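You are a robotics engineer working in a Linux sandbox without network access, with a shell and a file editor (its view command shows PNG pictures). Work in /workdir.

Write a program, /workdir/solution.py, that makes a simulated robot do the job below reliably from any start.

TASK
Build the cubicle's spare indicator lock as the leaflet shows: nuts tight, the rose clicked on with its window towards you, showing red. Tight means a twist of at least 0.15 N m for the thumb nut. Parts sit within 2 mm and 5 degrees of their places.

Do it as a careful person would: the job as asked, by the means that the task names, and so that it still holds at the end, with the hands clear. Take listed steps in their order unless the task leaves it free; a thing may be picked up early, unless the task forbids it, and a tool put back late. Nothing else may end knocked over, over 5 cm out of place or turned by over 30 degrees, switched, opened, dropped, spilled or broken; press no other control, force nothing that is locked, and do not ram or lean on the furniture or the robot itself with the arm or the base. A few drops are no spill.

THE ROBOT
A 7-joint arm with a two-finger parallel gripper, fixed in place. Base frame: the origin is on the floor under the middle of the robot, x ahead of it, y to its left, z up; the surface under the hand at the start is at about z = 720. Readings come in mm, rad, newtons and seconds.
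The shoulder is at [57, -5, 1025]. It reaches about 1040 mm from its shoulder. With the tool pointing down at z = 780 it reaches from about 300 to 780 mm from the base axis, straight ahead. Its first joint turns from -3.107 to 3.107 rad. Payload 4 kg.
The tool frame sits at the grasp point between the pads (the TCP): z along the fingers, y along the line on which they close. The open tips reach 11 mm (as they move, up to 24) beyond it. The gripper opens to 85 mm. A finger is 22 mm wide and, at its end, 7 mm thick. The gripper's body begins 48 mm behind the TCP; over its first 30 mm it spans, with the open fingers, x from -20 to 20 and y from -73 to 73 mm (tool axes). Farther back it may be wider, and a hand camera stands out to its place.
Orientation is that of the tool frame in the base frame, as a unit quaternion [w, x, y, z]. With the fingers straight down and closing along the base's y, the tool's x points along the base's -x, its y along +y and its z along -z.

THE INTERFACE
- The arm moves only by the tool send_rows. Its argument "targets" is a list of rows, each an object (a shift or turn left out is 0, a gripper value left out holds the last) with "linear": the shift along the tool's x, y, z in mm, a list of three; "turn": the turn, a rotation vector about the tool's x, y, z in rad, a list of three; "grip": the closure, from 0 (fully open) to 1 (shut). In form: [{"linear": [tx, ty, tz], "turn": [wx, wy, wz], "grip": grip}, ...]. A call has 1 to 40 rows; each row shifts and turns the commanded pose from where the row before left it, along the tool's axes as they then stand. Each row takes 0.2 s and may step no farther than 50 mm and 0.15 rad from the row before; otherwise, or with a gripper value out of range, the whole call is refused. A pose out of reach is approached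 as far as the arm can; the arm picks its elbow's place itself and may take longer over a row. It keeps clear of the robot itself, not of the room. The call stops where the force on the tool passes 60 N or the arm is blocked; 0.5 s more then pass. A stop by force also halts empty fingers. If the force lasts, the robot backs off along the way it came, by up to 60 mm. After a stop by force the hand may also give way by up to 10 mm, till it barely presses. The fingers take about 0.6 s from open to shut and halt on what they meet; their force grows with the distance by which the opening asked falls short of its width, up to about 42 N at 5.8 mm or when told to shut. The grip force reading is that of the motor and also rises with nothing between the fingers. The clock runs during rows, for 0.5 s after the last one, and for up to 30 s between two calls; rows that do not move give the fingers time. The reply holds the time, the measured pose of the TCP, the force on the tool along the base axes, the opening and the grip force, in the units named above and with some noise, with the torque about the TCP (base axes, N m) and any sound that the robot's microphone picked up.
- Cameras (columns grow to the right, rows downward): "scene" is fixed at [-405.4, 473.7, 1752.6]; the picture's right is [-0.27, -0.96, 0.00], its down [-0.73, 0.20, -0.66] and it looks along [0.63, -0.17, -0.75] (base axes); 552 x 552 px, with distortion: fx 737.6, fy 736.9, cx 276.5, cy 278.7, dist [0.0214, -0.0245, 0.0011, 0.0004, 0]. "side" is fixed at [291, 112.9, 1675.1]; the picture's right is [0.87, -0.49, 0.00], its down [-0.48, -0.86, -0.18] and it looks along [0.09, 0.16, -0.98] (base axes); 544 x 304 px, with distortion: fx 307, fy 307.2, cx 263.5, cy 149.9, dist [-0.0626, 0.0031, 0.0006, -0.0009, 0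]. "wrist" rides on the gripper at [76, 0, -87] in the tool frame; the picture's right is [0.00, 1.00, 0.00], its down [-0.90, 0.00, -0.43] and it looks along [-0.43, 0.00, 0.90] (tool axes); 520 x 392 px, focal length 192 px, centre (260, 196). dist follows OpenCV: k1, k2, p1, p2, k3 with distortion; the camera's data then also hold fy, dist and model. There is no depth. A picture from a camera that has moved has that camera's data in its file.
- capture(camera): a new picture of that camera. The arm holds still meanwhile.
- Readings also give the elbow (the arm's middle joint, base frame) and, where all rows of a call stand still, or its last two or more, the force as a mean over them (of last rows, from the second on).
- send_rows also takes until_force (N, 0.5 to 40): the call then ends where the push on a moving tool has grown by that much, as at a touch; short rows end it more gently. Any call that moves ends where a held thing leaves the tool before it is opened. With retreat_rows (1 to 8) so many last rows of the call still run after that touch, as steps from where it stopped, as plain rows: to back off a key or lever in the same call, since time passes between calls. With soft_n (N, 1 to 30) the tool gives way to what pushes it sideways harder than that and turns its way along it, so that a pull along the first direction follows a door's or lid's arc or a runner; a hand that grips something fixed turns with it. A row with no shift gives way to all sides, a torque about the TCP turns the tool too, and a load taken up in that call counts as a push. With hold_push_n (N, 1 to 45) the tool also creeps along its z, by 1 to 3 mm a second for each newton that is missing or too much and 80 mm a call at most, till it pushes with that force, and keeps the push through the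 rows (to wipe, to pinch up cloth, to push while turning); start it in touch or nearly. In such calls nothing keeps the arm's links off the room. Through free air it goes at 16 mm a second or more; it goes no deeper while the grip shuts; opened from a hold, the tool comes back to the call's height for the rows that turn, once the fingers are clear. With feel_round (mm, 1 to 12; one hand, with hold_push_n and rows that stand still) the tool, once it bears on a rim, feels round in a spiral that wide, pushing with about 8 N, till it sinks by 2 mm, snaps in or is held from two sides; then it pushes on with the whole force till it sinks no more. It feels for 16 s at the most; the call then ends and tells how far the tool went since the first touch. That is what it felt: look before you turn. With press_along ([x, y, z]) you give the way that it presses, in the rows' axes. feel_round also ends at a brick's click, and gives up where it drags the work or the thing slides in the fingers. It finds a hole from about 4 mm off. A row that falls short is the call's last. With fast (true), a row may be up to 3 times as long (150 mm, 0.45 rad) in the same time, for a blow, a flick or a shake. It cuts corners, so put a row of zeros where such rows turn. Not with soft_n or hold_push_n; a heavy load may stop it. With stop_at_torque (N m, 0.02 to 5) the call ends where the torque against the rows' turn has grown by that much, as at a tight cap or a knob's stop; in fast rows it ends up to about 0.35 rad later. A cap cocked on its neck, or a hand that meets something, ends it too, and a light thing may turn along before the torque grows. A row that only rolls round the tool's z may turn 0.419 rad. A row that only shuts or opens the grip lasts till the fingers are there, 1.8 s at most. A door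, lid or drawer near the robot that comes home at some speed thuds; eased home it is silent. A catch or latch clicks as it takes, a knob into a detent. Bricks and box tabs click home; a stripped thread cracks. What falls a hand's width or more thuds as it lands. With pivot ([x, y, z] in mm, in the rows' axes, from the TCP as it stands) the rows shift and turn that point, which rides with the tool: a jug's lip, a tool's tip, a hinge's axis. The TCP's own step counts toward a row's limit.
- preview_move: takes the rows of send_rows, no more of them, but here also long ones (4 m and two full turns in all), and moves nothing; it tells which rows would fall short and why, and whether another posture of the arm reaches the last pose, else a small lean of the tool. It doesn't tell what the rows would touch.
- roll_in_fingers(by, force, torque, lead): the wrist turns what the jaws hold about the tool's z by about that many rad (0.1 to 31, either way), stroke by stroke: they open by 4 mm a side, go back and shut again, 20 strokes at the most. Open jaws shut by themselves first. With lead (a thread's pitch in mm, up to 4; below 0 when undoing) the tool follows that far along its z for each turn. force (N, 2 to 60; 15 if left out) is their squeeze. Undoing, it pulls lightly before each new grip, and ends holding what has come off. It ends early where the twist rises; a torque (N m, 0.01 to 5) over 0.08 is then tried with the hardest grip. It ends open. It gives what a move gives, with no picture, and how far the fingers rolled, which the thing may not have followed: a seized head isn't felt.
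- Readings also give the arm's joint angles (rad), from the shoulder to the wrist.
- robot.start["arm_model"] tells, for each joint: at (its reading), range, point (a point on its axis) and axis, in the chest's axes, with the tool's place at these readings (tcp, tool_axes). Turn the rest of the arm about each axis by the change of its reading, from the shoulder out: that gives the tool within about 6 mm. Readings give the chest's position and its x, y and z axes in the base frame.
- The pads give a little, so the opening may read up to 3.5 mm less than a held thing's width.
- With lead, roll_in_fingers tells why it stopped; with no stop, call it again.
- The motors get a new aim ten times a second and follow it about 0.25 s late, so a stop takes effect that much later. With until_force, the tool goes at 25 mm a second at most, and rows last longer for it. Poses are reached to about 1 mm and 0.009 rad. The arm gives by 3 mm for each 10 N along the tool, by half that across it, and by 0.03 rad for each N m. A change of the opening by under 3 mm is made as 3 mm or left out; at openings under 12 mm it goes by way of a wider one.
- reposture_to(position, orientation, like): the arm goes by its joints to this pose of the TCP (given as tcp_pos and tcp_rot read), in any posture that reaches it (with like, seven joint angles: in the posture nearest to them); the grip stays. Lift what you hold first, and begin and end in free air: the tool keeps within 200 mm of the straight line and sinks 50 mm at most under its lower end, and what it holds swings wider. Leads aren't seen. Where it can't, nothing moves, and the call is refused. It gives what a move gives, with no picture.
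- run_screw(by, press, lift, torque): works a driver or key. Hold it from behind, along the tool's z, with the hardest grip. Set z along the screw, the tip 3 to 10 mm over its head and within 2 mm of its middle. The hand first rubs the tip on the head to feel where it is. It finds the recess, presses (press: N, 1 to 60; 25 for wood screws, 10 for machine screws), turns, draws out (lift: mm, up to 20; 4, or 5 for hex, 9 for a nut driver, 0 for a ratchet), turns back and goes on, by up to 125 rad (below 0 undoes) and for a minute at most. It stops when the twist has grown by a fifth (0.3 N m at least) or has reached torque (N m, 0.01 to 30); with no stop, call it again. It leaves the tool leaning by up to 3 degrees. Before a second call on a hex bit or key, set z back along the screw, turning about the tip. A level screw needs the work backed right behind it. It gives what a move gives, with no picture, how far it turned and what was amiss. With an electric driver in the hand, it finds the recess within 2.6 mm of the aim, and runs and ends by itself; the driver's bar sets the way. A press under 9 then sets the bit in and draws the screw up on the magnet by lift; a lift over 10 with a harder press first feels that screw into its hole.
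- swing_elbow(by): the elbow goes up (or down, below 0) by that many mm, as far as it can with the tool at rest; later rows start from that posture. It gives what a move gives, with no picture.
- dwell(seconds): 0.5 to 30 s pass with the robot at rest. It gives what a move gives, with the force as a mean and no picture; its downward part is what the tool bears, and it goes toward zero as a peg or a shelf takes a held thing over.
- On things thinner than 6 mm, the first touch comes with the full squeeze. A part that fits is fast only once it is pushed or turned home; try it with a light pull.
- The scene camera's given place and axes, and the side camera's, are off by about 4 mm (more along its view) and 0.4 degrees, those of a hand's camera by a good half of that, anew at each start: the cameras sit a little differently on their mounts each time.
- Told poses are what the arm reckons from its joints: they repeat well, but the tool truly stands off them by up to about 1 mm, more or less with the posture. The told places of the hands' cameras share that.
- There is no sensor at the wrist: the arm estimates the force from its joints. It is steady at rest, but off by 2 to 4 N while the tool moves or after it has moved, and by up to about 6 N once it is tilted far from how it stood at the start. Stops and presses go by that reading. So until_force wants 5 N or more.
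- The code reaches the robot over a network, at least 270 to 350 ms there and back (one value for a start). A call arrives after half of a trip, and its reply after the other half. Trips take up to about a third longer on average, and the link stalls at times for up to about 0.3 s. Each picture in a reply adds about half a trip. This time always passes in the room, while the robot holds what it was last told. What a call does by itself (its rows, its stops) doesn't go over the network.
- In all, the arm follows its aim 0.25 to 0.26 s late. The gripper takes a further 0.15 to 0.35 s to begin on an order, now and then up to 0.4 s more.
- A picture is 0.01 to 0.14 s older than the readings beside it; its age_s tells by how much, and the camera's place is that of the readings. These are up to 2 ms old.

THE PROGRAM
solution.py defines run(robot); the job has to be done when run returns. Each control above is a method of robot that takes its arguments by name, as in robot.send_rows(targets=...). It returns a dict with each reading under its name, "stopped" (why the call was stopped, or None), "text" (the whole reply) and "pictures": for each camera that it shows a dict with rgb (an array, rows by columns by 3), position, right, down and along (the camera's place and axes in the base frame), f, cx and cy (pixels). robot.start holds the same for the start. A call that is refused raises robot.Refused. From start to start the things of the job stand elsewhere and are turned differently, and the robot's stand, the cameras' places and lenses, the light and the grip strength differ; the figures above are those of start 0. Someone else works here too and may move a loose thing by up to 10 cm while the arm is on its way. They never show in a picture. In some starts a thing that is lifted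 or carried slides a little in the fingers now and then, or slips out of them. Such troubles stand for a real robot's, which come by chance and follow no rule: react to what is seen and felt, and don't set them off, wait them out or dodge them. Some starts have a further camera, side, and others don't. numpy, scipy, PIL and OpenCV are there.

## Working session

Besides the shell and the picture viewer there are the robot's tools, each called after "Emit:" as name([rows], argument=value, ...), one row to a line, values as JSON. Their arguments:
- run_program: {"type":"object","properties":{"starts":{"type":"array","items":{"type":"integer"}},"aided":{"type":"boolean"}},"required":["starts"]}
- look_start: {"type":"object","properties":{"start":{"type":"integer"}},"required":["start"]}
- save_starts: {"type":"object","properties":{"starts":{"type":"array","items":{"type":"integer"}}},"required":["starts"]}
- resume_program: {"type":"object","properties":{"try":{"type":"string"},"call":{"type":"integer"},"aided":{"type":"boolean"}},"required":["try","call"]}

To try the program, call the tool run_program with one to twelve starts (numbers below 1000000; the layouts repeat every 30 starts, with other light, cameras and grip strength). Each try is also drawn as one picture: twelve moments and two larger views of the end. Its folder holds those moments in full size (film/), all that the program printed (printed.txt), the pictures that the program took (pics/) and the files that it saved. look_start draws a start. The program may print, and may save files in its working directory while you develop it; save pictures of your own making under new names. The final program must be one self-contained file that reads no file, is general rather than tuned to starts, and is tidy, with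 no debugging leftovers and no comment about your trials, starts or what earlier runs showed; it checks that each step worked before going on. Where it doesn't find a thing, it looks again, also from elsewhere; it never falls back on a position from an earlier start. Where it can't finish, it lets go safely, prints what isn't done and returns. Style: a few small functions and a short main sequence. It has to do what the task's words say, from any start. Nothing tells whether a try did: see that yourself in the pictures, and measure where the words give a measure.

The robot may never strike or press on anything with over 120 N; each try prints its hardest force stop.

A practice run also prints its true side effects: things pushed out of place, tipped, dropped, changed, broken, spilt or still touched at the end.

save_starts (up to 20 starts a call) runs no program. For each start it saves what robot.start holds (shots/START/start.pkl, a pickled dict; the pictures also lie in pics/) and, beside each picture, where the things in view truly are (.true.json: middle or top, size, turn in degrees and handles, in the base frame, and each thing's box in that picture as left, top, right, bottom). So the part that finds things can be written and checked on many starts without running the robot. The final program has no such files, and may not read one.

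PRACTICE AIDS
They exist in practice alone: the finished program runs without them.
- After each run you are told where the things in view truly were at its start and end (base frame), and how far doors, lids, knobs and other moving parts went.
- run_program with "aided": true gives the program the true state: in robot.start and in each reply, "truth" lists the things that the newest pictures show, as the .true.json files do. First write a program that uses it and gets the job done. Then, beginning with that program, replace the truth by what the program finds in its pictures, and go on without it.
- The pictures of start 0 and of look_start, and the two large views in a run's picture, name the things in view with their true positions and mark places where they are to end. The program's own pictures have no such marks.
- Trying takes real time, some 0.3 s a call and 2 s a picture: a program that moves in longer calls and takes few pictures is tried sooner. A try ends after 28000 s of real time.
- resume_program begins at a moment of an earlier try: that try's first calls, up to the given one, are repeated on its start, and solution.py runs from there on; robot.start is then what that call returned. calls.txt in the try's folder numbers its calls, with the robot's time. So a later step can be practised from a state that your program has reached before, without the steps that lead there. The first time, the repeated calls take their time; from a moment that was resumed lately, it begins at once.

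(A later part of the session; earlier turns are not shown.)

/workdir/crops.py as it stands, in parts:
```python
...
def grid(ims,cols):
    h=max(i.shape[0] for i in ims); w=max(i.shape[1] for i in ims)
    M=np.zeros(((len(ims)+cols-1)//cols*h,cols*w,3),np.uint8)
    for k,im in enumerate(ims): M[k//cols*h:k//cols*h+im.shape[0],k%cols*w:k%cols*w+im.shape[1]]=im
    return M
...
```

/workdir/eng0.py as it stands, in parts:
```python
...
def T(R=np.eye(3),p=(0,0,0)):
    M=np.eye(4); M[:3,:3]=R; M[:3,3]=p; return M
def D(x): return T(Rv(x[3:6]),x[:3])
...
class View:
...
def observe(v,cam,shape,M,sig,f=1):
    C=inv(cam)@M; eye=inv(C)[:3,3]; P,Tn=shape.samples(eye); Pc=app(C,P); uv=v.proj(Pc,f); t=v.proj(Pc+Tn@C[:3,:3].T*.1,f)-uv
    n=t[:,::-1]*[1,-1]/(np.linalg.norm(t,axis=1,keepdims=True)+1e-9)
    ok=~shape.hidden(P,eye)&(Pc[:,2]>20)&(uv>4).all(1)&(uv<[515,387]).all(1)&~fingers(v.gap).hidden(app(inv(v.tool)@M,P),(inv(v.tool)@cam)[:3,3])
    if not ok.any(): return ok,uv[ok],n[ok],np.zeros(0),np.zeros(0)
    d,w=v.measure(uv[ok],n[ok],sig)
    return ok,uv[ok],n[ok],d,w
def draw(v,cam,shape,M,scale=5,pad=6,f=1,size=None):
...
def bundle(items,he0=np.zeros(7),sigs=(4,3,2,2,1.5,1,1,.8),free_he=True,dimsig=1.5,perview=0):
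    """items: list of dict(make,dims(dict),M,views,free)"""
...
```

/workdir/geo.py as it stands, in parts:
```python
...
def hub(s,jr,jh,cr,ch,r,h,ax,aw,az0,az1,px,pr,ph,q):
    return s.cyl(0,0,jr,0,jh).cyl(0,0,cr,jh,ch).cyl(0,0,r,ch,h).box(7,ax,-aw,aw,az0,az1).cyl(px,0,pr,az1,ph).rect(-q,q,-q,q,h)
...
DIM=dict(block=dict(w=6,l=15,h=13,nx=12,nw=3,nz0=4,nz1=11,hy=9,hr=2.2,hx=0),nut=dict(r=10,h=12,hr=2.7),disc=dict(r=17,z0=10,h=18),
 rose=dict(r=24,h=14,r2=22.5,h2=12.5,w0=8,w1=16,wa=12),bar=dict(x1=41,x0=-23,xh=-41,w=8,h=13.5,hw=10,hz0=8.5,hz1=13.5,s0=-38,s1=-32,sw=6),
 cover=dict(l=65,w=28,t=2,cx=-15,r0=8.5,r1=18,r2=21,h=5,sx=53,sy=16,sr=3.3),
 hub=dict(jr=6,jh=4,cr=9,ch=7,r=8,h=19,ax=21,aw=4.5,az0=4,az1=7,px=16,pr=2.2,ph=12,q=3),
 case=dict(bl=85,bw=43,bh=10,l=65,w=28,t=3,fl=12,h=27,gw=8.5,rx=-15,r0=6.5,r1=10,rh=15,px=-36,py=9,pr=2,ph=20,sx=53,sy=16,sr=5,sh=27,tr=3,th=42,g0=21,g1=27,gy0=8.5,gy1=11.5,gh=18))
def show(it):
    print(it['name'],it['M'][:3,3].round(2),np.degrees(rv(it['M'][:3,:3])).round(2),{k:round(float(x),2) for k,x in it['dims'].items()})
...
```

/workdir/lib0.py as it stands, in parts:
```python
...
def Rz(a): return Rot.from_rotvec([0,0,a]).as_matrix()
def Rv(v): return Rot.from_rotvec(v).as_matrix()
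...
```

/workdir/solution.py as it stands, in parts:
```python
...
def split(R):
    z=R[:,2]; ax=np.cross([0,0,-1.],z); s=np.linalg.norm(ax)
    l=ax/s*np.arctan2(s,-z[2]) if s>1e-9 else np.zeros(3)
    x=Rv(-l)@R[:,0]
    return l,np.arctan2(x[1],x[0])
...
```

View /workdir/runs/007_start23/film/06_58s.png

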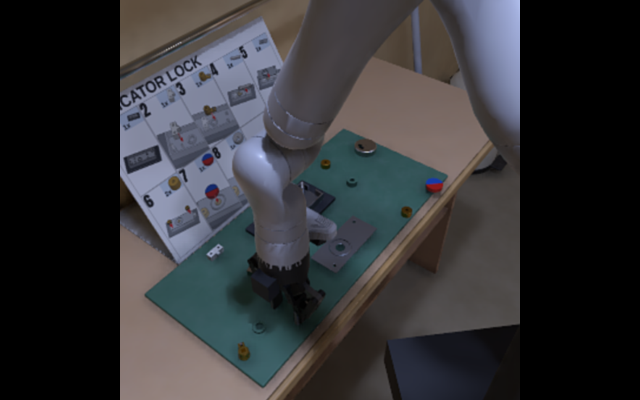

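```bash
mkdir -p /workdir/src; cd /workdir; cat > src/a_base.py <<'E'
"""Assembles the cubicle's indicator lock in the leaflet's order.

Lengths are in mm, angles in rad. Poses are 4 x 4 matrices. Each part is found and measured by
matching a model of its edges to the hand camera's pictures.
"""
import copy
from dataclasses import dataclass

import cv2
import numpy as np
from numpy.linalg import inv, norm
from scipy.spatial.transform import Rotation


class Trouble(Exception):
    """A step did not work out."""


# ---------------------------------------------------------------- poses

def spin(vector):
    return Rotation.from_rotvec(vector).as_matrix()


def spin_of(matrix):
    return Rotation.from_matrix(matrix[:3, :3]).as_rotvec()


def pose(place=(0, 0, 0), axes=np.eye(3)):
    m = np.eye(4)
    m[:3, :3], m[:3, 3] = axes, place
    return m


def shift(x=0.0, y=0.0, z=0.0):
    return pose((x, y, z))


def turn(x=0.0, y=0.0, z=0.0):
    return pose(axes=spin((x, y, z)))


def twist(six):
    return pose(six[:3], spin(six[3:]))


def twist_of(m):
    return np.r_[m[:3, 3], spin_of(m)]


def apply(m, points):
    """Maps points by a pose, or by each pose of a stack."""
    if m.ndim == 2:
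        return np.asarray(points) @ m[:3, :3].T + m[:3, 3]
    return points @ m[:, :3, :3].transpose(0, 2, 1) + m[:, None, :3, 3]


def wrap(angle):
    return (angle + np.pi) % (2 * np.pi) - np.pi


def heading(m):
    return np.arctan2(m[1, 0], m[0, 0])


def tilt(m):
    return np.arccos(np.clip(m[2, 2], -1, 1))


def levelled(m):
    return pose(m[:3, 3]) @ turn(z=heading(m))


DOWN = turn(x=np.pi)


E
cat > src/b_shape.py <<'E'
# ---------------------------------------------------------------- shapes

class Shape:
    """Boxes and upright cylinders, with points sampled along the edges that show."""

    def __init__(self):
        self.boxes, self.cylinders = [], []
        self.points, self.tangents = np.zeros((0, 3)), np.zeros((0, 3))

    @staticmethod
    def steps(length):
        count = max(2, int(length / 1.3))
        return (np.arange(count) + 0.5) / count

    def edge(self, points, tangents):
        self.points, self.tangents = np.vstack([self.points, points]), np.vstack([self.tangents, tangents])
        return self

    def line(self, a, b):
        way = np.subtract(b, a)
        t = self.steps(norm(way))[:, None]
        return self.edge(a + t * way, 0 * t + way / norm(way))

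    def arc(self, x, y, r, z, start=0.0, span=2 * np.pi):
        a = start + span * self.steps(r * span)
        return self.edge(np.c_[x + r * np.cos(a), y + r * np.sin(a), z + 0 * a], np.c_[-np.sin(a), np.cos(a), 0 * a])

    def loop(self, corners, z):
        for a, b in zip(corners, corners[1:] + corners[:1]):
            self.line((*a, z), (*b, z))
        return self

    def rect(self, x0, x1, y0, y1, z):
        return self.loop([(x0, y0), (x1, y0), (x1, y1), (x0, y1)], z)

    def solid(self, x0, x1, y0, y1, z0, z1):
        self.boxes.append(np.sort([[x0, y0, z0], [x1, y1, z1]], axis=0))
        return self

    def box(self, x0, x1, y0, y1, z0, z1):
        for x, y in (x0, y0), (x0, y1), (x1, y0), (x1, y1):
            self.line((x, y, z0), (x, y, z1))
        return self.solid(x0, x1, y0, y1, z0, z1).rect(x0, x1, y0, y1, z0).rect(x0, x1, y0, y1, z1)

    def rod(self, x, y, r, z0, z1):
        self.cylinders.append((x, y, r, z0, z1))
        return self

    def cylinder(self, x, y, r, z0, z1):
        return self.rod(x, y, r, z0, z1).arc(x, y, r, z0).arc(x, y, r, z1)

    def outline(self, eyes):
        """Edge points and their directions, as seen from each of the eyes."""
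        points, tangents = [np.tile(self.points, (len(eyes), 1, 1))], [self.tangents]
        for x, y, r, z0, z1 in self.cylinders:
            dx, dy, t = eyes[:, :1] - x, eyes[:, 1:2] - y, self.steps(z1 - z0)
            for side in -1, 1:
                a = np.arctan2(dy, dx) + side * np.arccos(r / np.maximum(r, np.hypot(dx, dy))) + 0 * t
                points.append(np.stack([x + r * np.cos(a), y + r * np.sin(a), z0 + (z1 - z0) * t + 0 * a], -1))
                tangents.append(np.tile([0, 0, 1.0], (len(t), 1)))
        return np.concatenate(points, 1), np.vstack(tangents)

    def hides(self, points, eye, skin=0.06):
        """Whether a solid lies between each point and the eye."""
        ray = eye - points + 1e-7
        hidden = np.zeros(ray.shape[:-1], bool)
        for low, high in self.boxes:
            a, b = (low + skin - points) / ray, (high - skin - points) / ray
            hidden |= np.minimum(a, b).max(-1).clip(0) < np.maximum(a, b).min(-1).clip(max=1)
        flat = (ray[..., :2] ** 2).sum(-1)
        for x, y, r, z0, z1 in self.cylinders:
            q = points[..., :2] - (x, y)
            middle = -(q * ray[..., :2]).sum(-1) / flat
            half = np.sqrt((middle ** 2 - ((q ** 2).sum(-1) - (r - skin) ** 2) / flat).clip(0))
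            a, b = (z0 + skin - points[..., 2]) / ray[..., 2], (z1 - skin - points[..., 2]) / ray[..., 2]
            hidden |= (np.maximum(middle - half, np.minimum(a, b)).clip(0)
                       < np.minimum(middle + half, np.maximum(a, b)).clip(max=1))
        return hidden

    def distance(self, points):
        """From each point to the nearest solid, below zero inside."""
        gaps = [abs(points - (low + high) / 2) - (high - low) / 2 for low, high in self.boxes]
        gaps += [np.stack([norm(points[..., :2] - (x, y), axis=-1) - r,
                           abs(points[..., 2] - (z0 + z1) / 2) - (z1 - z0) / 2], -1)
                 for x, y, r, z0, z1 in self.cylinders]
        return np.min([norm(g.clip(0), axis=-1) + g.max(-1).clip(max=0) for g in gaps], axis=0)


E
cat > hubfit.py <<'E'
from geo import *
V=[View(r) for r in pickle.load(open('runs/006_start6/log.pkl','rb'))]
he,items=pickle.load(open('fit6.pkl','rb'))
for it in items: it['views']=[v for v in V if v.tag==it['name']]; it['make']=globals()[it['name']]
vs=[v for v in V if v.tag=='hub']; sh=hub(Shape(),**DIM['hub'])
best=[]
for yaw in (-34,146):
  for roll in (97,-97):
    for pitch in (-25,-12,0,12,25):
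      M=T(Rz(np.radians(yaw))@Rv([0,np.radians(pitch),0])@Rv([np.radians(roll),0,0]),(321,253,726.3))@T(p=(-6,0,-9.5))
      sc=[observe(v,v.cam@D(he),sh,M,1.5) for v in vs]
      best.append((np.mean(np.concatenate([s[4]*np.exp(-s[3]**2/2) for s in sc])),yaw,roll,pitch,M))
best.sort(key=lambda b:-b[0]); print([b[:4] for b in best[:4]])
it=dict(name='hub',make=hub,dims=dict(DIM['hub']),M=best[0][4],views=vs)
bundle([it],he,sigs=(3,3,2.5,2.5,2.5,2,2,1.5,1.5,1,1,.8,.8),free_he=False); show(it)
cv2.imwrite('v/b.png',grid([draw(v,v.cam@D(he),hub(Shape(),**it['dims']),it['M'],size=300,f=1+he[6]) for v in vs[:10]],5))
for fr in ([1]*6+[0],[1]*7):
  he2=he.copy(); he2[6]=0
  he2=bundle(items,he2,sigs=(1,1,.8,.8),free_he=np.array(fr,bool),perview=.5)
  for it in items: show(it); print(it['pv'].std(0).round(2))
E
time python3 hubfit.py
```

```text
[(np.float64(0.6157893339912598), -34, 97, 12), (np.float64(0.5822212565955536), -34, 97, 0), (np.float64(0.5739183939510447), -34, 97, 25), (np.float64(0.5383822164458459), -34, 97, -12)]
rms 0.277 he [-2.73  0.7  -2.61] [ 0.398 -0.207  0.013] -0.0038
hub [320.9  263.14 729.44] [ 98.99 -21.2  -34.45] {'jr': 5.92, 'jh': 3.35, 'cr': 8.83, 'ch': 7.13, 'r': 7.75, 'h': 18.1, 'ax': 20.72, 'aw': 4.49, 'az0': 4.17, 'az1': 7.11, 'px': 16.47, 'pr': 2.49, 'ph': 11.76, 'q': 3.45}
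rms 0.183 he [-2.84  0.7  -3.25] [ 0.345 -0.167 -0.041] -0.0
block [247.27 407.56 728.78] [  0.    -0.   109.16] {'w': 5.92, 'l': 14.92, 'h': 12.56, 'nx': 11.28, 'nw': 2.85, 'nz0': 4.75, 'nz1': 12.39, 'hy': 9.0, 'hr': 2.25, 'hx': 0.02}
[0.09 0.07 0.13]
nut [448.27 253.52 727.97] [-0.  0.  0.] {'r': 9.98, 'h': 12.14, 'hr': 2.58}
[0.11 0.1  0.13]
disc [400.95 208.99 728.65] [ 0.    0.   58.14] {'r': 16.99, 'z0': 9.98, 'h': 18.02}
[0.11 0.08 0.13]
rose [593.25 334.88 728.53] [ -0.    -0.   -46.62] {'r': 23.98, 'h': 14.43, 'r2': 22.48, 'h2': 12.72, 'w0': 7.63, 'w1': 16.21, 'wa': 13.06}
[0.11 0.12 0.15]
bar [352.04 504.82 729.36] [  0.     0.   -85.59] {'x1': 40.89, 'x0': -22.1, 'xh': -41.25, 'w': 7.8, 'h': 12.2, 'hw': 9.97, 'hz0': 7.73, 'hz1': 12.41, 's0': -38.33, 's1': -32.2, 'sw': 5.93}
[0.17 0.13 0.14]
cover [367.67 317.14 738.27] [ -0.     0.   -44.92] {'l': 65.06, 'w': 28.0, 't': 0.02, 'cx': -13.96, 'r0': 8.5, 'r1': 18.11, 'r2': 20.64, 'h': 2.51, 'sx': 53.0, 'sy': 16.0, 'sr': 3.3}
[0.11 0.13 0.21]
case [456.   405.59 731.35] [  0.     0.   -44.94] {'bl': 84.84, 'bw': 42.85, 'bh': 7.17, 'l': 64.89, 'w': 27.91, 't': 2.79, 'fl': 11.18, 'h': 24.85, 'gw': 8.61, 'rx': -13.99, 'r0': 6.04, 'r1': 10.0, 'rh': 15.05, 'px': -36.08, 'py': 9.01, 'pr': 2.07, 'ph': 18.3, 'sx': 53.01, 'sy': 16.02, 'sr': 4.45, 'sh': 25.21, 'tr': 2.51, 'th': 42.0, 'g0': 22.03, 'g1': 27.97, 'gy0': 8.37, 'gy1': 11.89, 'gh': 17.48}
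[0.1  0.08 0.24]
rms 0.181 he [-2.82  0.76 -2.98] [ 0.369 -0.179 -0.03 ] -0.0028
block [247.27 407.55 728.81] [  0.    -0.   109.14] {'w': 5.92, 'l': 14.93, 'h': 12.58, 'nx': 11.29, 'nw': 2.86, 'nz0': 4.76, 'nz1': 12.4, 'hy': 9.0, 'hr': 2.25, 'hx': 0.02}
[0.1  0.07 0.13]
nut [448.26 253.52 727.98] [-0.  0.  0.] {'r': 9.99, 'h': 12.17, 'hr': 2.57}
[0.13 0.11 0.13]
disc [400.95 208.99 728.67] [ 0.    0.   58.13] {'r': 16.99, 'z0': 9.97, 'h': 18.03}
[0.12 0.08 0.12]
rose [593.25 334.88 728.53] [ -0.    -0.   -46.64] {'r': 24.0, 'h': 14.45, 'r2': 22.5, 'h2': 12.74, 'w0': 7.64, 'w1': 16.22, 'wa': 13.06}
[0.11 0.12 0.15]
bar [352.03 504.84 729.38] [  0.     0.   -85.61] {'x1': 40.92, 'x0': -22.12, 'xh': -41.25, 'w': 7.8, 'h': 12.25, 'hw': 9.97, 'hz0': 7.74, 'hz1': 12.43, 's0': -38.34, 's1': -32.2, 'sw': 5.93}
[0.18 0.14 0.17]
cover [367.67 317.14 738.31] [ -0.     0.   -44.93] {'l': 65.1, 'w': 28.01, 't': 0.01, 'cx': -13.98, 'r0': 8.5, 'r1': 18.07, 'r2': 20.64, 'h': 2.61, 'sx': 53.0, 'sy': 16.0, 'sr': 3.3}
[0.1  0.12 0.2 ]
case [456.   405.59 731.39] [  0.     0.   -44.95] {'bl': 84.89, 'bw': 42.88, 'bh': 7.21, 'l': 64.92, 'w': 27.92, 't': 2.78, 'fl': 11.18, 'h': 24.86, 'gw': 8.61, 'rx': -13.99, 'r0': 6.03, 'r1': 10.01, 'rh': 15.03, 'px': -36.11, 'py': 9.02, 'pr': 2.07, 'ph': 19.48, 'sx': 53.03, 'sy': 16.02, 'sr': 4.44, 'sh': 25.22, 'tr': 2.51, 'th': 42.0, 'g0': 22.06, 'g1': 28.05, 'gy0': 8.36, 'gy1': 11.96, 'gh': 18.69}
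[0.11 0.08 0.25]
real	0m25.102s
user	0m26.057s
sys	0m4.607s
```

```bash
cd /workdir; cat > src/c_parts.py <<'E'
def case_shape():
    s = Shape().box(-85, 85, -43, 43, 0, 10).solid(-65, 65, -28, 28, 10, 14).solid(-65, -62.1, -28, 28, 10, 27.7)
    half = [(62.1, 8.6), (65, 8.6), (65, 28), (-65, 28)]
    s.loop(half + [(x, -y) for x, y in half[::-1]] + [(62.1, -25.1), (-62.1, -25.1), (-62.1, 25.1), (62.1, 25.1)], 27.7)
    s.cylinder(-14, 0, 10, 14, 17.8).arc(-14, 0, 6.3, 17.8)
    for k in -1, 1:
        s.solid(-65, 65, 25.1 * k, 28 * k, 10, 27.7).solid(62.1, 65, 8.6 * k, 28 * k, 10, 27.7)
        s.box(22, 28, 8.4 * k, 11.9 * k, 14, 21).rod(-36, 9 * k, 2, 14, 22)
        s.cylinder(53 * k, 16 * k, 4.5, 14, 27.9).rod(53 * k, 16 * k, 2.5, 27.9, 41)
    return s


def block_shape():
    s = Shape().box(-5.95, 5.95, -14.95, 14.95, 0, 12.8).box(5.7, 11.3, -2.9, 2.9, 5, 12.6)
    return s.arc(0, 9, 2.25, 12.8).arc(0, -9, 2.25, 12.8)


def hub_shape():
    s = Shape().cylinder(0, 0, 5.9, 0.5, 4).cylinder(0, 0, 8.85, 4, 7.8).cylinder(0, 0, 7.75, 7.8, 18.8)
    return s.box(7, 20.7, -4.5, 4.5, 4.8, 7.8).cylinder(16.5, 0, 2.5, 7.8, 12.4).rect(-3.4, 3.4, -3.4, 3.4, 18.8)


def bar_shape():
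    s = Shape().box(-22.1, 40.9, -7.85, 7.85, 0, 13.1).box(-41.25, -22.1, -10, 10, 8.6, 13.3)
    return s.rect(-38.3, -32.2, -5.95, 5.95, 13.3)


def cover_shape():
    s = Shape().solid(-65, 65, -28, 28, 0, 2).rect(-65, 65, -28, 28, 2).arc(-14, 0, 8.5, 2)
    return s.arc(53, 16, 3, 2).arc(-53, -16, 3, 2).arc(-14, 0, 18.1, 4.6).arc(-14, 0, 20.6, 4.6)


def nut_shape():
    return Shape().cylinder(0, 0, 10, 0, 12).arc(0, 0, 2.6, 12).arc(0, 0, 2.6, 0)


def disc_shape():
    return Shape().cylinder(0, 0, 17, 10, 18).line((-17, 0, 18), (17, 0, 18)).solid(-3, 3, -3, 3, 0, 10)


def rose_shape():
    s = Shape().cylinder(0, 0, 24, 0, 12.6).rod(0, 0, 22.5, 12.6, 14.2).arc(0, 0, 22.5, 14.2)
    start, span = np.radians(-129), np.radians(78)
    for a in start, start + span:
        s.line(*[(r * np.cos(a), r * np.sin(a), 14.2) for r in (7.6, 16.2)])
    return s.arc(0, 0, 7.6, 14.2, start, span).arc(0, 0, 16.2, 14.2, start, span)


def tip_depth(gap):
    """How far the fingertips reach beyond the TCP at this opening."""
    return np.sqrt(56 ** 2 - (gap / 2 - 6) ** 2) - 31.9


def finger_shape(gap):
    """What hides things from the hand camera, in the tool frame."""
    s, tip = Shape().solid(-35, 35, -45, 45, -140, -48), tip_depth(gap)
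    for k in -1, 1:
        s.solid(-12, 12, k * (gap / 2 + 0.5), k * (gap / 2 + 10), tip - 40, tip + 1)
        s.solid(-21, 21, k * (gap / 2 - 6), k * (gap / 2 + 40), -70, tip - 36)
    return s


CASE = case_shape()


E
cat > src/d_vision.py <<'E'
# ---------------------------------------------------------------- fitting shapes to pictures

class View:
    """A picture, with the poses of its camera and of the tool."""

    def __init__(self, picture, mount=np.eye(4), told_mount=np.eye(4), gap=85.0):
        axes = Rotation.from_matrix(np.c_[picture["right"], picture["down"], picture["along"]]).as_matrix()
        self.tool = pose(picture["position"], axes) @ inv(told_mount)
        self.camera, self.fingers = self.tool @ mount, finger_shape(gap)
        self.rgb, self.f = picture["rgb"], picture["f"]
        self.centre = np.array([picture["cx"], picture["cy"]]) - 0.5
        tone = cv2.GaussianBlur(np.sqrt(self.rgb.astype(np.float32) + 4), (0, 0), 0.6)
        self.slopes = cv2.Scharr(tone, -1, 1, 0) / 32, cv2.Scharr(tone, -1, 0, 1) / 32

    def pixels(self, local):
        return self.centre + self.f * local[..., :2] / local[..., 2:].clip(1)

    def shows(self, points, others=()):
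        """Whether each point lies in the picture, behind neither the fingers nor other things."""
        uv = self.pixels(apply(inv(self.camera), points))
        seen = (uv > 4).all(-1) & (uv < np.array(self.rgb.shape[1::-1]) - 5).all(-1)
        for shape, at in [(self.fingers, self.tool), *others]:
            seen &= ~shape.hides(apply(inv(at), points), apply(inv(at), self.camera[:3, 3]))
        return seen

    def outline(self, shape, poses, others=(), every=1):
        """For each pose: edge points (camera frame), their pixels and normals, and which show."""
        local = inv(self.camera) @ poses
        eyes = inv(local)[:, :3, 3]
        points, tangents = shape.outline(eyes)
        points, tangents = points[:, ::every], tangents[::every]
        seen = ~shape.hides(points, eyes[:, None]) & self.shows(apply(poses, points), others)
        near = apply(local, points)
        uv = self.pixels(near)
        along = self.pixels(apply(local, points + 0.1 * tangents)) - uv
        return near, uv, along[..., ::-1] * (1, -1) / (norm(along, axis=-1, keepdims=True) + 1e-9), seen

    def nearest_edges(self, uv, normals, reach):
        """How far along its normal the likeliest edge lies from each pixel, and how clear it is."""
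        steps = np.arange(-np.ceil(2.5 * reach), np.ceil(2.5 * reach) + 0.1, 0.25)
        slope = 0
        for side in -0.7, 0.7:
            grid = (uv + side * normals[:, ::-1] * (1, -1))[:, None] + steps[:, None] * normals[:, None]
            for axis in 0, 1:
                sample = cv2.remap(self.slopes[axis], grid.astype(np.float32), None, cv2.INTER_CUBIC)
                slope = slope + sample * normals[:, axis, None, None] / 2
        slope = norm(slope, axis=2)
        before, here, after = slope[:, :-2], slope[:, 1:-1], slope[:, 2:]
        clear = (here >= before) & (here > after)
        clear = clear * here ** 2 / (here ** 2 + 0.35 ** 2)
        best = np.arange(len(uv)), (clear * np.exp(-0.5 * (steps[1:-1] / reach) ** 2)).argmax(1)
        fine = (before - after)[best] / np.minimum((before - 2 * here + after)[best], -1e-6)
        return steps[1:-1][best[1]] + 0.125 * fine.clip(-1, 1), clear[best]

    def match(self, shape, at, reach, others=()):
        """Edge offsets, their weights, and how twists of the shape and the camera change them."""
        near, uv, normals, seen = (a[0] for a in self.outline(shape, at[None], others))
        if not seen.any():
            return np.zeros(0), np.zeros(0), np.zeros((0, 12))
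        near, uv, normals = near[seen], uv[seen], normals[seen]
        offsets, clear = self.nearest_edges(uv, normals, reach)
        pull = np.c_[normals, -(normals * near[:, :2]).sum(1) / near[:, 2]] * self.f / near[:, 2:]
        own = inv(at) @ self.camera
        own_pull = pull @ own[:3, :3].T
        rates = np.c_[own_pull, np.cross(apply(own, near), own_pull), -pull, -np.cross(near, pull)]
        return offsets, clear / (1 + (offsets / (0.6 * reach)) ** 2) ** 2, rates


def matches(views, shape, at, reach, others=()):
    return [np.concatenate(a) for a in zip(*(view.match(shape, at, reach, others) for view in views))]


def agreement(views, shape, at, others=()):
    """From 0 to 1: the share of the shape's edges that the pictures bear out."""
    _, weights, _ = matches(views, shape, at, 1.5, others)
    return weights.sum() / (len(weights) + 5)


def fit(views, shape, guess, spread, reaches=(3, 2, 1.5, 1, 1), others=(), frame=np.eye(4), start=None):
    """The pose that lays the shape's edges on the pictures'.

    spread: how far it may be from the guess, along and about the axes of frame (given in the shape's)."""
    at, stiffness = guess if start is None else start, 1 / np.array(spread, float) ** 2
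    carry = np.array([twist_of(frame @ twist(1e-4 * e) @ inv(frame)) for e in np.eye(6)]).T / 1e-4
    for reach in reaches:
        offsets, weights, rates = matches(views, shape, at, reach, others)
        rates = rates[:, :6] @ carry
        pulls = rates.T @ (weights * offsets) - stiffness * twist_of(inv(guess @ frame) @ at @ frame)
        step = np.linalg.solve(rates.T @ (weights[:, None] * rates) + np.diag(stiffness), pulls)
        at = at @ frame @ twist(step) @ inv(frame)
    return at


def fit_mount(views, case, mount):
    """The camera's true pose on the tool and the case's pose, from views all round the case."""
    stiffness = 1 / np.array([50, 50, 50, 0.01, 0.01, 1, 3, 3, 3, 0.005, 0.005, 0.005]) ** 2
    total = np.zeros(12)
    for reach in 6, 5, 4, 3, 3, 2, 2, 1.5, 1, 1, 1, 1:
        offsets, weights, rates = matches(views, CASE, case, reach)
        step = np.linalg.solve(rates.T @ (weights[:, None] * rates) + np.diag(stiffness),
                               rates.T @ (weights * offsets) - stiffness * total)
        case, mount, total = case @ twist(step[:6]), mount @ twist(step[6:]), total + step
        for view in views:
            view.camera = view.tool @ mount
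    return case, mount


E
cat > src/f_arm.py <<'E'
# ---------------------------------------------------------------- the arm

class Arm:
    """Moves the tool to poses in the base frame and takes pictures with the hand camera."""

    def __init__(self, robot):
        self.robot, self.reading = robot, robot.start
        self.aim = self.tool
        self.axis = np.add(robot.start["chest position"], robot.start["arm_model"]["point"][0])[:2]
        self.shoulder_height = robot.start["chest position"][2]
        self.told_mount = self.mount = inv(self.tool) @ View(robot.start["pictures"]["wrist"]).camera

    @property
    def tool(self):
        w, x, y, z = self.reading["tcp_rot"]
        return pose(self.reading["tcp_pos"], Rotation.from_quat([x, y, z, w]).as_matrix())

    @property
    def gap(self):
        return self.reading["finger_gap"]

    def bearing(self, at):
        return np.arctan2(at[1, 3] - self.axis[1], at[0, 3] - self.axis[0])

    def lean_and_roll(self, at):
        """The tool's lean from straight down, and its roll from facing away from the robot."""
        axis = np.cross((0, 0, -1.0), at[:3, 2])
        lean = axis / (norm(axis) + 1e-12) * np.arctan2(norm(axis), -at[2, 2])
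        return lean, wrap(heading(spin(-lean) @ at[:3, :3]) - self.bearing(at))

    def rows_to(self, target, step):
        """Rows along a straight line, rolling the way that keeps the wrist off its stops."""
        (lean0, roll0), (lean1, roll1) = self.lean_and_roll(self.aim), self.lean_and_roll(target)
        wrist = self.reading["joint angles"][6]
        roll0 = wrist + wrap(roll0 - wrist)
        if abs(wrap(roll1 - roll0)) < 0.3:
            roll1 = roll0 + wrap(roll1 - roll0)
        sweep = roll1 - roll0 + wrap(self.bearing(target) - self.bearing(self.aim))
        way = target[:3, 3] - self.aim[:3, 3]
        count = int(max(norm(way) / step, (abs(sweep) + norm(lean1 - lean0)) / 0.145)) + 1
        rows, axes = [], self.aim[:3, :3]
        for t in np.arange(1, count + 1) / count:
            yaw = roll0 + self.bearing(self.aim) + t * sweep
            after = spin(lean0 + t * (lean1 - lean0)) @ spin((0, 0, yaw)) @ DOWN[:3, :3]
            rows.append({"linear": (way / count @ axes).tolist(), "turn": spin_of(axes.T @ after).tolist()})
            axes = after
        return rows

    def send(self, rows, **options):
        self.reading = self.robot.send_rows(targets=rows, **options)
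        return self.reading["stopped"]

    def move(self, target, step=45, **options):
        """Returns why the move ended early, or None."""
        rows, stopped = self.rows_to(target, step), None
        while rows and not stopped:
            rows, stopped = rows[40:], self.send(rows[:40], **options)
        missed = twist_of(inv(target) @ self.tool)
        self.aim = self.tool if stopped or norm(missed[:3]) > 2 or norm(missed[3:]) > 0.015 else target
        return stopped

    def open_to(self, gap):
        self.send([{"grip": float(np.clip(1 - gap / 85, 0, 1))}])

    def look(self):
        picture = self.robot.capture(camera="wrist")["pictures"]["wrist"]
        return View(picture, self.mount, self.told_mount, self.gap)


E
cat > exp1.py <<'E'
import pickle
LOG=[]
def f6(m): 
    t=twist_of(m); return np.r_[t[:3].round(2),np.degrees(t[3:]).round(2)].tolist()
PARTS=dict(block=('click block',block_shape(),(-3,0,-6.5),30,2,4,(-36,0,14),8.5),
 hub=('crank hub',hub_shape(),(-6,0,-9.5),15.6,0,9.5,(-14,0,14),4),
 bar=('sliding latch bar',bar_shape(),(0,0,-7),15.8,-2,7.5,(37.75,0,14),14),
 cover=('cover plate',cover_shape(),(0,0,-2.5),56,0,-2,(0,0,28),14),
 nut=('thumb nut',nut_shape(),(0,0,-6),20,0,2.5,(-53,-16,40),2),
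 nut2=('thumb nut',nut_shape(),(0,0,-6),20,0,2.5,(53,16,40),2),
 disc=('red and blue indicator disc',disc_shape(),(0,0,-9),34,0,11.5,(-14,0,23),10),
 rose=('window rose',rose_shape(),(0,0,-7),48,0,3,(-14,0,30),4))
def look(arm,tag):
    r=arm.robot.capture(camera='wrist'); p=r['pictures']['wrist']; v=View(p,arm.mount,arm.told_mount,arm.gap)
    arm.truth=r.get('truth'); LOG.append(dict(tag=tag,pic=p,reading={k:x for k,x in arm.reading.items() if k not in('pictures','truth')},mount=arm.mount,told=arm.told_mount,truth=arm.truth))
    return v
def up(m,z): return shift(z=z-m[2,3])@m
def settle(arm,target,n=5):
    arm.move(target,step=20); es=[]
    for i in range(n):
        e=target[:3,3]-arm.tool[:3,3]; es.append(e[:2].round(1).tolist())
        if norm(e[:2])<.35: break
        arm.aim=shift(*(-e*[.8,.8,0]))@arm.aim
        arm.move(shift(2,2,3)@target); arm.move(target)
    print('  settle',es)
def calibrate(arm,case):
    views=[];tm=[]
    for yaw,lean in ((0,0),(-1.57,0),(-2.2,.0),(np.pi,0),(np.pi,.5)):
        t=case@shift(0,-10,72)@turn(x=lean)@turn(z=yaw+(.45 if yaw==-1.57 else 0))@DOWN@shift(x=-25)
        arm.move(t); views.append(look(arm,'cal')); print(f6(inv(arm.tool)@views[-1].tool))
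    case,arm.mount=fit_mount(views,case,arm.mount)
    print('mount',f6(inv(arm.told_mount)@arm.mount),'case',f6(case),agreement(views,CASE,case))
    arm.move(up(case@DOWN,830))
    return case
def truth_pose(t,off): return pose(t['centre'])@turn(z=np.radians(t['yaw']))@shift(*off)
def pick(arm,key,truth):
    name,sh,off,w,gx,tz,seat,eng=PARTS[key]
    M=truth_pose([t for t in truth if t['name']==name][key=='nut2'],off)
    if key.startswith('nut'): M=pose(M[:3,3])@turn(z=-.78)
    opts=[shift(gx,0,tz+tip_depth(w))@turn(z=a)@DOWN for a in(0,np.pi)]
    g=min(opts,key=lambda g:abs(abs(arm.lean_and_roll(M@g)[1])-1.9))
    arm.open_to(min(85,w+14)); arm.move(up(arm.aim,825)); arm.move(up(M@g@shift(x=-65),825)); 
    arm.move(M@g@shift(-65,0,-55)); views=[look(arm,key)]
    arm.move(M@g@shift(-10,0,-32)); views.append(look(arm,key))
    M0=M; M=fit(views,sh,M,[5,5,2,.01,.01,1e-4 if key.startswith('nut') else .2])
    print(key,'fit',f6(inv(M0)@M),round(agreement(views,sh,M),2))
    M=levelled(M); settle(arm,M@g@shift(z=-16),3)
    arm.move(M@g,step=8); before=arm.tool; print('  at',f6(inv(M@g)@arm.tool))
    arm.open_to(w-7); print('  gap',arm.gap,arm.reading['finger_force'],f6(inv(before)@arm.tool),arm.reading['force'])
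    G=inv(arm.tool)@M
    arm.move(shift(z=25)@arm.aim,step=10)
    G1=held(arm,key,G)
    return G1
def held(arm,key,G):
    sh=PARTS[key][1]; v=look(arm,key+'_held'); 
    M=fit([v],sh,v.tool@G,[1.5,1,.3,.02,.02,1e-4 if key.startswith('nut') else .05]); M2=fit([v],sh,v.tool@G,[3,3,3,.1,.1,1e-4 if key.startswith('nut') else .1])
    print('  held',f6(inv(v.tool@G)@M),'free',f6(inv(v.tool@G)@M2),round(agreement([v],sh,M),2),'y',(inv(v.tool)@M)[1,3].round(2))
    return inv(v.tool)@M
def place(arm,key,G,case):
    name,sh,off,w,gx,tz,seat,eng=PARTS[key]
    S=case@shift(*seat)
    if key.startswith('nut'): S=pose(S[:3,3])@turn(z=-.78); 
    arm.move(up(arm.aim,815)); arm.move(up(S@inv(G),815)); arm.move(shift(z=eng+12)@S@inv(G))
    G=held(arm,key,G)
    t=S@inv(G); settle(arm,shift(z=eng+2)@t)
    look(arm,key+'_hover')
    s=arm.move(shift(z=-2-(2 if key.startswith('nut') else 0))@t,step=1,until_force=6); print('  down',f6(inv(S)@arm.tool@G),arm.reading['force'],s and s[:40])
    if (arm.tool[2,3]-t[2,3])>(3 if key in('cover','bar') else 1.2):
        arm.send([{}]*3,hold_push_n=25 if key=='rose' else 8,feel_round=3); arm.aim=arm.tool; print('  feel',f6(inv(S)@arm.tool@G),arm.reading['text'])
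    look(arm,key+'_down')
    if key.startswith('nut'):
        for i in range(5):
            arm.reading=arm.robot.roll_in_fingers(by=31,force=20,torque=.25,lead=.8); print('  roll',f6(inv(S)@arm.tool@G),[l for l in arm.reading['text'].split('\n') if not l.startswith(('chest','elbow','joint','tcp'))])
            if 'twist' in arm.reading['text']: break
        arm.aim=arm.tool
    else: arm.open_to(w+4.5)
    arm.move(shift(z=30)@arm.aim,step=10); arm.open_to(70)
    v=look(arm,key+'_done'); print('  truth',[(t['centre'],t['yaw'],t['tilt']) for t in arm.truth if t['name']==name])
    M=fit([v],sh,S,[2,2,2,.03,.03,.1]); print('  seen',f6(inv(S)@M),round(agreement([v],sh,M),2))
def run(robot):
    arm=Arm(robot); truth=robot.start['truth']
    cp=[t for t in truth if t['name']=='cover plate'][0]
    case=truth_pose(cp,(0,125,-10))
    arm.move(up(case@DOWN,950))
    robot.reposture_to(position=arm.reading['tcp_pos'],orientation=arm.reading['tcp_rot'],like=[arm.bearing(arm.tool),.5,0,1.4,0,1.2,-1.5]) if 0 else 0
    look(arm,'over'); truth=arm.truth
    try:
        case=levelled(calibrate(arm,case))
        for key in PARTS:
            G=pick(arm,key,truth); place(arm,key,G,case)
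    finally: pickle.dump(LOG,open('log.pkl','wb'))
E
cat src/a_base.py src/b_shape.py src/c_parts.py src/d_vision.py src/f_arm.py exp1.py > solution.py; python3 -c "import solution"
```

```text
(no output)
```

Emit:
run_program(starts=[23], aided=true)

```text
start 23: the program ran to its end; ended at 706 s after 286 calls; force stops 0; side effects: none; picture: runs/008_start23/film.png
truly, at the start (base frame, mm): click block middle [377.0, 479.0, 735.0], turned -135.0 degrees; crank hub middle [178.0, 436.0, 738.0], turned 14.0 degrees; sliding latch bar middle [315.0, 386.0, 736.0], turned 63.0 degrees; cover plate middle [368.0, 248.0, 739.0], turned -45.0 degrees; red and blue indicator disc middle [489.0, 45.0, 738.0], turned -89.0 degrees; thumb nut middle [431.0, 116.0, 735.0], turned -41.0 degrees; thumb nut middle [592.0, 251.0, 735.0], turned 78.0 degrees; window rose middle [634.0, 157.0, 736.0], turned -162.0 degrees; lock case middle [456.0, 336.0, 750.0], turned -45.0 degrees; green work board middle [421.0, 301.0, 730.0], turned -45.0 degrees; lock leaflet middle [587.0, 467.0, 853.0], turned -45.0 degrees
truly, at the end (base frame, mm): click block middle [433.0, 359.0, 749.0], turned -45.0 degrees; crank hub middle [451.0, 342.0, 752.0], turned -44.0 degrees; sliding latch bar middle [346.0, 327.0, 736.0], turned 130.0 degrees; cover plate middle [368.0, 247.0, 739.0], turned -46.0 degrees; red and blue indicator disc middle [446.0, 346.0, 761.0], turned -44.0 degrees; thumb nut middle [408.0, 362.0, 765.0], turned -41.0 degrees; thumb nut middle [505.0, 309.0, 767.0], turned 140.0 degrees; window rose middle [630.0, 164.0, 736.0], turned -163.0 degrees; lock case middle [456.0, 335.0, 750.0], turned -45.0 degrees; green work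 board middle [421.0, 301.0, 730.0], turned -45.0 degrees; lock leaflet middle [587.0, 467.0, 853.0], turned -45.0 degrees
: 0.0', 'strokes: 0', 'stopped: the jaws are shut, and hold nothing']
  roll [-2.87, 2.99, -0.85, 1.83, -1.09, -120.25] ['time: 605.6', 'force: [-0.4, -1.2, 0.2]', 'mean force: [-0.24, -1.15, 0.07]', 'moment: [0.18, 0.09, 0.04]', 'finger_gap: 0.0', 'finger_force: 27.2', 'fingers rolled: 0.0', 'strokes: 0', 'stopped: the jaws are shut, and hold nothing']
  truth [([408.0, 362.0, 765.0], -41.0, 0), ([505.0, 309.0, 767.0], 140.0, 0)]
  seen [-0.29, -0.34, 0.12, -0.1, 0.1, 0.0] 0.32
disc fit [1.04, 0.26, 2.42, 0.14, 0.14, -1.79] 0.57
  settle [[0.5, -0.2], [-0.0, 1.0], [0.1, 0.1]]
  at [-0.35, -0.62, -0.17, 0.0, 0.32, 0.02]
  gap 34.0 26.4 [-0.1, 0.0, -0.2, 0.16, -0.0, 0.0] [-0.2, -0.5, -0.8]
  held [0.57, -0.13, 0.04, 0.02, 0.06, -0.44] free [2.01, 0.29, 1.84, 1.48, -0.94, -0.93] 0.21 y 0.84
  held [0.19, -0.23, 0.01, 0.02, 0.14, 0.64] free [1.35, 0.67, 1.24, 2.5, -1.3, -2.47] 0.24 y 1.08
  settle [[-0.4, -0.8], [-0.9, -0.0], [0.6, 0.4], [0.4, -0.1], [-0.7, -0.0]]
  down [0.45, 0.16, 8.66, -0.22, -0.13, 0.12] [-0.4, -2.5, 1.6] stopped in row 8: the force on the tool 
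  feel [1.45, -0.83, 0.36, -0.22, -0.13, 0.12] time: 653.1
tcp_pos: [446.0, 345.1, 788.4]
tcp_rot: [0.003, 0.923, -0.385, 0.005]
force: [-1.0, -1.6, 0.8]
mean force: [-0.71, -3.1, 5.99]
moment: [0.27, 0.01, 0.18]
finger_gap: 34.0
finger_force: 27.0
joint angles: [0.885, 0.792, 0.248, 1.585, -0.229, 0.794, -1.339]
elbow: [255.0, 228.8, 1319.1]
joints allow a turn about the tool's z of: [2.269, -5.411]
the tool went since the first touch: [-0.1, -1.0, -8.1]
chest position: [-0.1, 0.2, 1024.7]
chest axes: [[1.0, 0.0, 0.0], [0.0, 1.0, 0.0], [0.0, 0.0, 1.0]]
stopped in row 3: it sank and bears again, or is held from two sides; the commanded pose is now the measured one
  truth [([446.0, 346.0, 761.0], -44.0, 0)]
  seen [-0.83, 0.41, -1.65, 0.45, 0.42, 0.48] 0.67
rose fit [0.51, 0.24, 0.46, 0.0, 0.31, 2.49] 0.43
  settle [[-0.0, -0.7], [1.0, 0.9], [-0.2, -0.5]]
  at [-0.91, -0.15, -0.61, 0.09, 0.13, 0.21]
  gap 47.5 26.7 [0.02, 0.22, 0.1, 0.0, -0.0, 0.0] [-2.6, 0.8, 1.9]
  held [-0.53, 1.28, -0.0, -0.02, 1.06, 0.24] free [-1.77, 1.22, -1.29, 0.78, 2.33, 0.05] 0.41 y -1.31
  held [0.22, -0.25, -0.04, 0.23, -0.63, -0.05] free [0.62, 0.23, 0.2, 2.35, -1.99, -0.06] 0.26 y -1.06
  settle [[-0.4, 0.2], [0.6, -0.3], [-0.5, -0.7], [-0.1, -0.2]]
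  down [-0.0, -0.04, -1.3, 0.13, -0.06, -0.06] [-0.8, -1.4, 0.0] None
  truth [([630.0, 164.0, 736.0], -163.0, 0)]
  seen [-0.42, -0.02, -0.96, 0.53, 0.15, -1.13] 0.24
```

```bash
cd /workdir; grep -v -E "^(tcp_|force|moment|finger|joint|elbow|chest|mean)" runs/008_start23/printed.txt | cut -c1-330 | head -78
```

```text
[-0.19, 2.55, 0.3, 0.09, 0.04, -0.11]
[0.29, 1.24, -0.37, -0.04, -0.09, 0.0]
[0.26, 0.5, 0.13, 0.07, 0.11, 0.11]
[-0.92, 0.43, -0.17, 0.09, 0.0, -0.2]
[-1.35, -0.35, -0.25, 0.02, -0.14, -0.0]
mount [-0.68, 0.02, 4.14, -0.18, 0.62, 0.53] case [455.61, 334.98, 730.22, -1.27, 1.22, -45.18] 0.4084141169671624
block fit [2.06, 0.23, 2.28, -0.01, -0.0, 0.13] 0.71
  settle [[0.0, -0.1]]
  at [0.21, -0.48, 0.35, -0.04, 0.11, 0.36]
  gap 30.0 33.0 [-0.49, 0.07, -0.2, -0.0, 0.0, 0.0] [1.5, -0.3, -0.4]
  held [-1.4, -0.18, 0.08, -0.03, -0.01, -0.31] free [-0.21, -0.29, 2.08, -0.32, 1.31, -0.33] 0.26 y 0.59
  held [-0.34, -0.3, 0.04, 0.01, 0.03, 0.32] free [0.93, -0.62, 1.96, -1.04, 1.93, 0.52] 0.27 y 0.89
  settle [[0.1, 0.6], [-0.7, -0.4], [0.2, 0.3], [-0.1, -0.0]]
  down [-0.02, 0.06, 3.07, -0.18, 0.03, 0.02] [-1.0, -1.5, 0.6] stopped in row 11: the force on the tool
  feel [-0.27, 0.13, 3.03, 0.18, -0.56, 1.87] time: 96.1
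the tool went since the first touch: [-0.5, 0.3, 0.1]
  truth [([432.0, 360.0, 749.0], -44.0, 0)]
  seen [0.38, 0.31, 1.33, -0.55, 1.82, 1.23] 0.65
hub fit [-0.69, -0.17, -0.21, 0.09, -0.02, 0.43] 0.42
  settle [[0.5, -0.3], [-0.6, 0.3], [-0.5, -0.4]]
  at [1.02, 0.24, -0.94, -0.04, 0.34, -0.05]
  gap 15.9 34.3 [-0.22, 0.05, -0.3, -0.0, -0.0, 0.0] [0.7, -1.0, -2.2]
  held [0.26, 0.09, 0.03, -0.01, 0.28, 0.31] free [-1.2, -0.05, 1.71, -1.35, 1.77, 1.81] 0.32 y -0.22
  held [-0.05, -0.02, 0.01, 0.12, 0.33, -0.05] free [-0.57, 0.76, 1.01, 4.03, -0.33, -0.72] 0.37 y -0.24
  settle [[0.6, 0.4], [0.2, -0.0]]
  down [-0.19, 0.23, -1.78, -0.36, 0.1, -0.14] [0.8, 0.0, -1.0] None
  truth [([450.0, 341.0, 752.0], -46.0, 0)]
  seen [-0.27, -0.5, -0.48, -0.32, 0.08, 0.19] 0.42
bar fit [-0.56, -0.02, 2.1, -0.0, 0.34, 0.47] 0.56
  settle [[-0.7, -0.1], [1.1, -0.3], [-0.0, 0.1]]
  at [-0.36, -0.3, -0.63, -0.12, 0.19, 0.29]
  gap 15.9 22.1 [0.18, 0.36, -0.2, -0.0, 0.0, -0.0] [-1.3, -1.3, -1.0]
  held [-0.35, -0.58, 0.0, 0.25, -0.15, -0.43] free [1.93, -0.55, 3.46, 1.18, -8.1, 0.86] 0.23 y -0.7
  held [-0.02, 0.17, 0.01, -0.13, 0.06, 0.63] free [-0.01, 0.15, 0.11, -1.39, -0.15, 1.08] 0.19 y -0.53
  settle [[0.5, 0.2], [-0.7, -0.2], [0.4, 0.1], [0.1, -0.0]]
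  down [-0.29, -0.06, -1.51, -0.01, 0.33, 0.29] [0.1, 0.6, 0.9] None
  truth [([346.0, 327.0, 736.0], 130.0, 180)]
  seen [0.2, -0.37, 0.27, -0.07, -0.43, -0.91] 0.22
cover fit [-0.45, -1.22, 0.92, -0.54, -1.23, -0.25] 0.44
  settle [[-0.6, 0.3], [-0.3, -0.1]]
  at [-0.03, -0.19, 0.22, -0.02, 0.26, -0.32]
  gap 55.9 34.1 [0.0, 0.0, -0.6, 0.11, -0.04, 0.0] [-1.1, -0.9, 0.4]
  held [-0.61, -0.71, -0.05, 0.66, 0.55, -0.91] free [-1.19, -0.61, 0.12, 3.42, 2.4, -0.13] 0.21 y -0.49
  held [-0.52, 0.03, 0.07, 0.07, 0.8, 0.1] free [-1.14, 0.05, 0.71, -0.93, 2.23, 0.63] 0.19 y -0.45
  settle [[-0.4, -0.1], [0.4, 0.1], [0.0, -0.2]]
  down [0.08, 0.77, 1.8, 0.46, 0.24, 0.12] [-1.1, -1.1, 5.1] None
  truth [([368.0, 247.0, 739.0], -46.0, 0)]
  seen [0.72, -0.47, -0.72, 0.72, 0.09, 0.15] 0.48
nut fit [-0.32, -0.43, 1.12, 0.02, -0.14, -0.0] 0.66
  settle [[1.3, 0.1], [-0.3, -0.3], [0.3, -0.2]]
  at [0.03, 0.07, -0.02, 0.41, 0.08, -0.02]
  gap 20.8 33.5 [-0.21, -0.07, -0.4, -0.26, -0.02, -0.0] [0.5, -0.2, 1.1]
  held [-0.5, -0.63, -0.0, 0.05, -0.07, -0.0] free [-1.09, -0.72, 0.67, 1.86, 1.39, 0.0] 0.24 y -0.57
  held [-0.3, -0.94, -0.03, -0.18, 0.11, 0.0] free [-0.58, -0.36, -0.12, 3.54, 3.7, 0.02] 0.44 y -1.51
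  settle [[-1.0, 0.1], [-0.4, 0.5], [0.3, -0.1]]
  down [-1.35, -0.45, -4.53, -0.28, 0.1, 0.11] [-3.2, -0.6, -0.9] None
  roll [0.53, -0.62, -6.23, -0.15, 0.44, 69.26] ['time: 336.8', 'force: [-1.5, -1.6, 0.2]', 'mean force: [-1.43, -1.63, 0.17]', 'moment: [0.23, -0.1, 0.01]', 'finger_gap: 32.1', 'finger_force: 0.0', 'fingers rolled: 17.628', 'strokes: 6']
  roll [0.58, -1.41, -7.93, -0.04, 1.14, 68.32] ['time: 407.8', 'force: [-2.0, -1.0, -0.1]', 'mean force: [-1.96, -0.88, -0.11]', 'moment: [0.23, -0.11, 0.02]', 'finger_gap: 31.3', 'finger_force: 0.0', 'fingers rolled: 15.708', 'strokes: 6']
  roll [-0.63, 1.96, -7.75, -1.75, -0.57, -160.87] ['time: 446.9', 'force: [-1.9, -1.1, -0.8]', 'mean force: [-1.77, -1.1, -0.81]', 'moment: [0.34, -0.12, 0.01]', 'finger_gap: 31.3', 'finger_force: 0.0', 'fingers rolled: 4.625', 'strokes: 4', 'stopped: the twist at the wrist rose to the torque asked for']
  truth [([407.0, 362.0, 765.0], -41.0, 0), ([592.0, 251.0, 735.0], 78.0, 0)]
  seen [-0.36, 0.33, 0.13, -0.07, -0.09, 0.0] 0.33
nut2 fit [-0.95, -0.81, 1.35, -0.16, -0.16, 0.0] 0.6
  settle [[0.7, -0.2], [-0.3, 0.9], [-0.5, 0.5]]
  at [1.03, 0.4, 0.21, -0.06, 0.15, 0.23]
  gap 20.0 34.0 [-0.49, 0.35, -0.8, -0.04, -0.11, 0.11] [-0.3, -1.7, 0.8]
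  held [-0.65, -1.11, -0.05, 0.29, 0.56, -0.0] free [-0.32, -1.06, -1.14, 0.87, 3.04, -0.0] 0.58 y -1.92
  held [-0.37, -0.37, 0.0, 0.19, 0.39, -0.0] free [-1.11, -0.29, 0.66, 1.15, 2.21, -0.0] 0.59 y -2.29
  settle [[-0.9, -0.8], [-0.0, -0.3]]
  down [-1.1, -0.54, 2.5, 0.11, 0.05, -0.15] [-1.4, 0.3, 0.4] stopped in row 7: the force on the tool 
  feel [-1.19, -1.09, -3.2, 0.15, -0.06, -0.15] time: 489.2
the tool went since the first touch: [-0.9, -0.5, -5.9]
stopped in row 3: it sank and bears again, or is held from two sides; the commanded pose is now the measured one
  roll [1.59, -0.97, -3.75, -1.19, 0.45, 59.83] ['time: 553.9', 'force: [-1.2, -2.1, -0.1]', 'mean force: [-1.18, -2.07, -0.21]', 'moment: [0.32, 0.11, 0.02]', 'finger_gap: 31.3', 'finger_force: 0.1', 'fingers rolled: 17.802', 'strokes: 6']
  roll [-2.8, 2.78, -0.85, 1.83, -1.09, -120.25] ['time: 598.4', 'force: [-0.3, -1.2, 0.1]', 'mean force: [-0.26, -0.86, 1.4]', 'moment: [0.16, 0.08, 0.05]', 'finger_gap: 0.0', 'finger_force: 27.3', 'fingers rolled: 6.283', 'strokes: 3', 'stopped: the grip shut on nothing']
  roll [-2.87, 2.99, -0.85, 1.83, -1.09, -120.25] ['time: 600.8', 'force: [-0.3, -1.1, 0.2]', 'mean force: [-0.3, -1.18, 0.13]', 'moment: [0.17, 0.1, 0.05]', 'finger_gap: 0.0', 'finger_force: 27.3', 'fingers rolled: 0.0', 'strokes: 0', 'stopped: the jaws are shut, and hold nothing']
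  roll [-2.8, 2.92, -0.85, 1.83, -1.09, -120.25] ['time: 603.2', 'force: [-0.3, -1.2, 0.0]', 'mean force: [-0.29, -1.17, 0.11]', 'moment: [0.17, 0.09, 0.04]', 'finger_gap: 0.0', 'finger_force: 27.3', 'fingers rolled: 0.0', 'strokes: 0', 'stopped: the jaws are shut, and hold nothing']
  roll [-2.87, 2.99, -0.85, 1.83, -1.09, -120.25] ['time: 605.6', 'force: [-0.4, -1.2, 0.2]', 'mean force: [-0.24, -1.15, 0.07]', 'moment: [0.18, 0.09, 0.04]', 'finger_gap: 0.0', 'finger_force: 27.2', 'fingers rolled: 0.0', 'strokes: 0', 'stopped: the jaws are shut, and hold nothing']
  truth [([408.0, 362.0, 765.0], -41.0, 0), ([505.0, 309.0, 767.0], 140.0, 0)]
```

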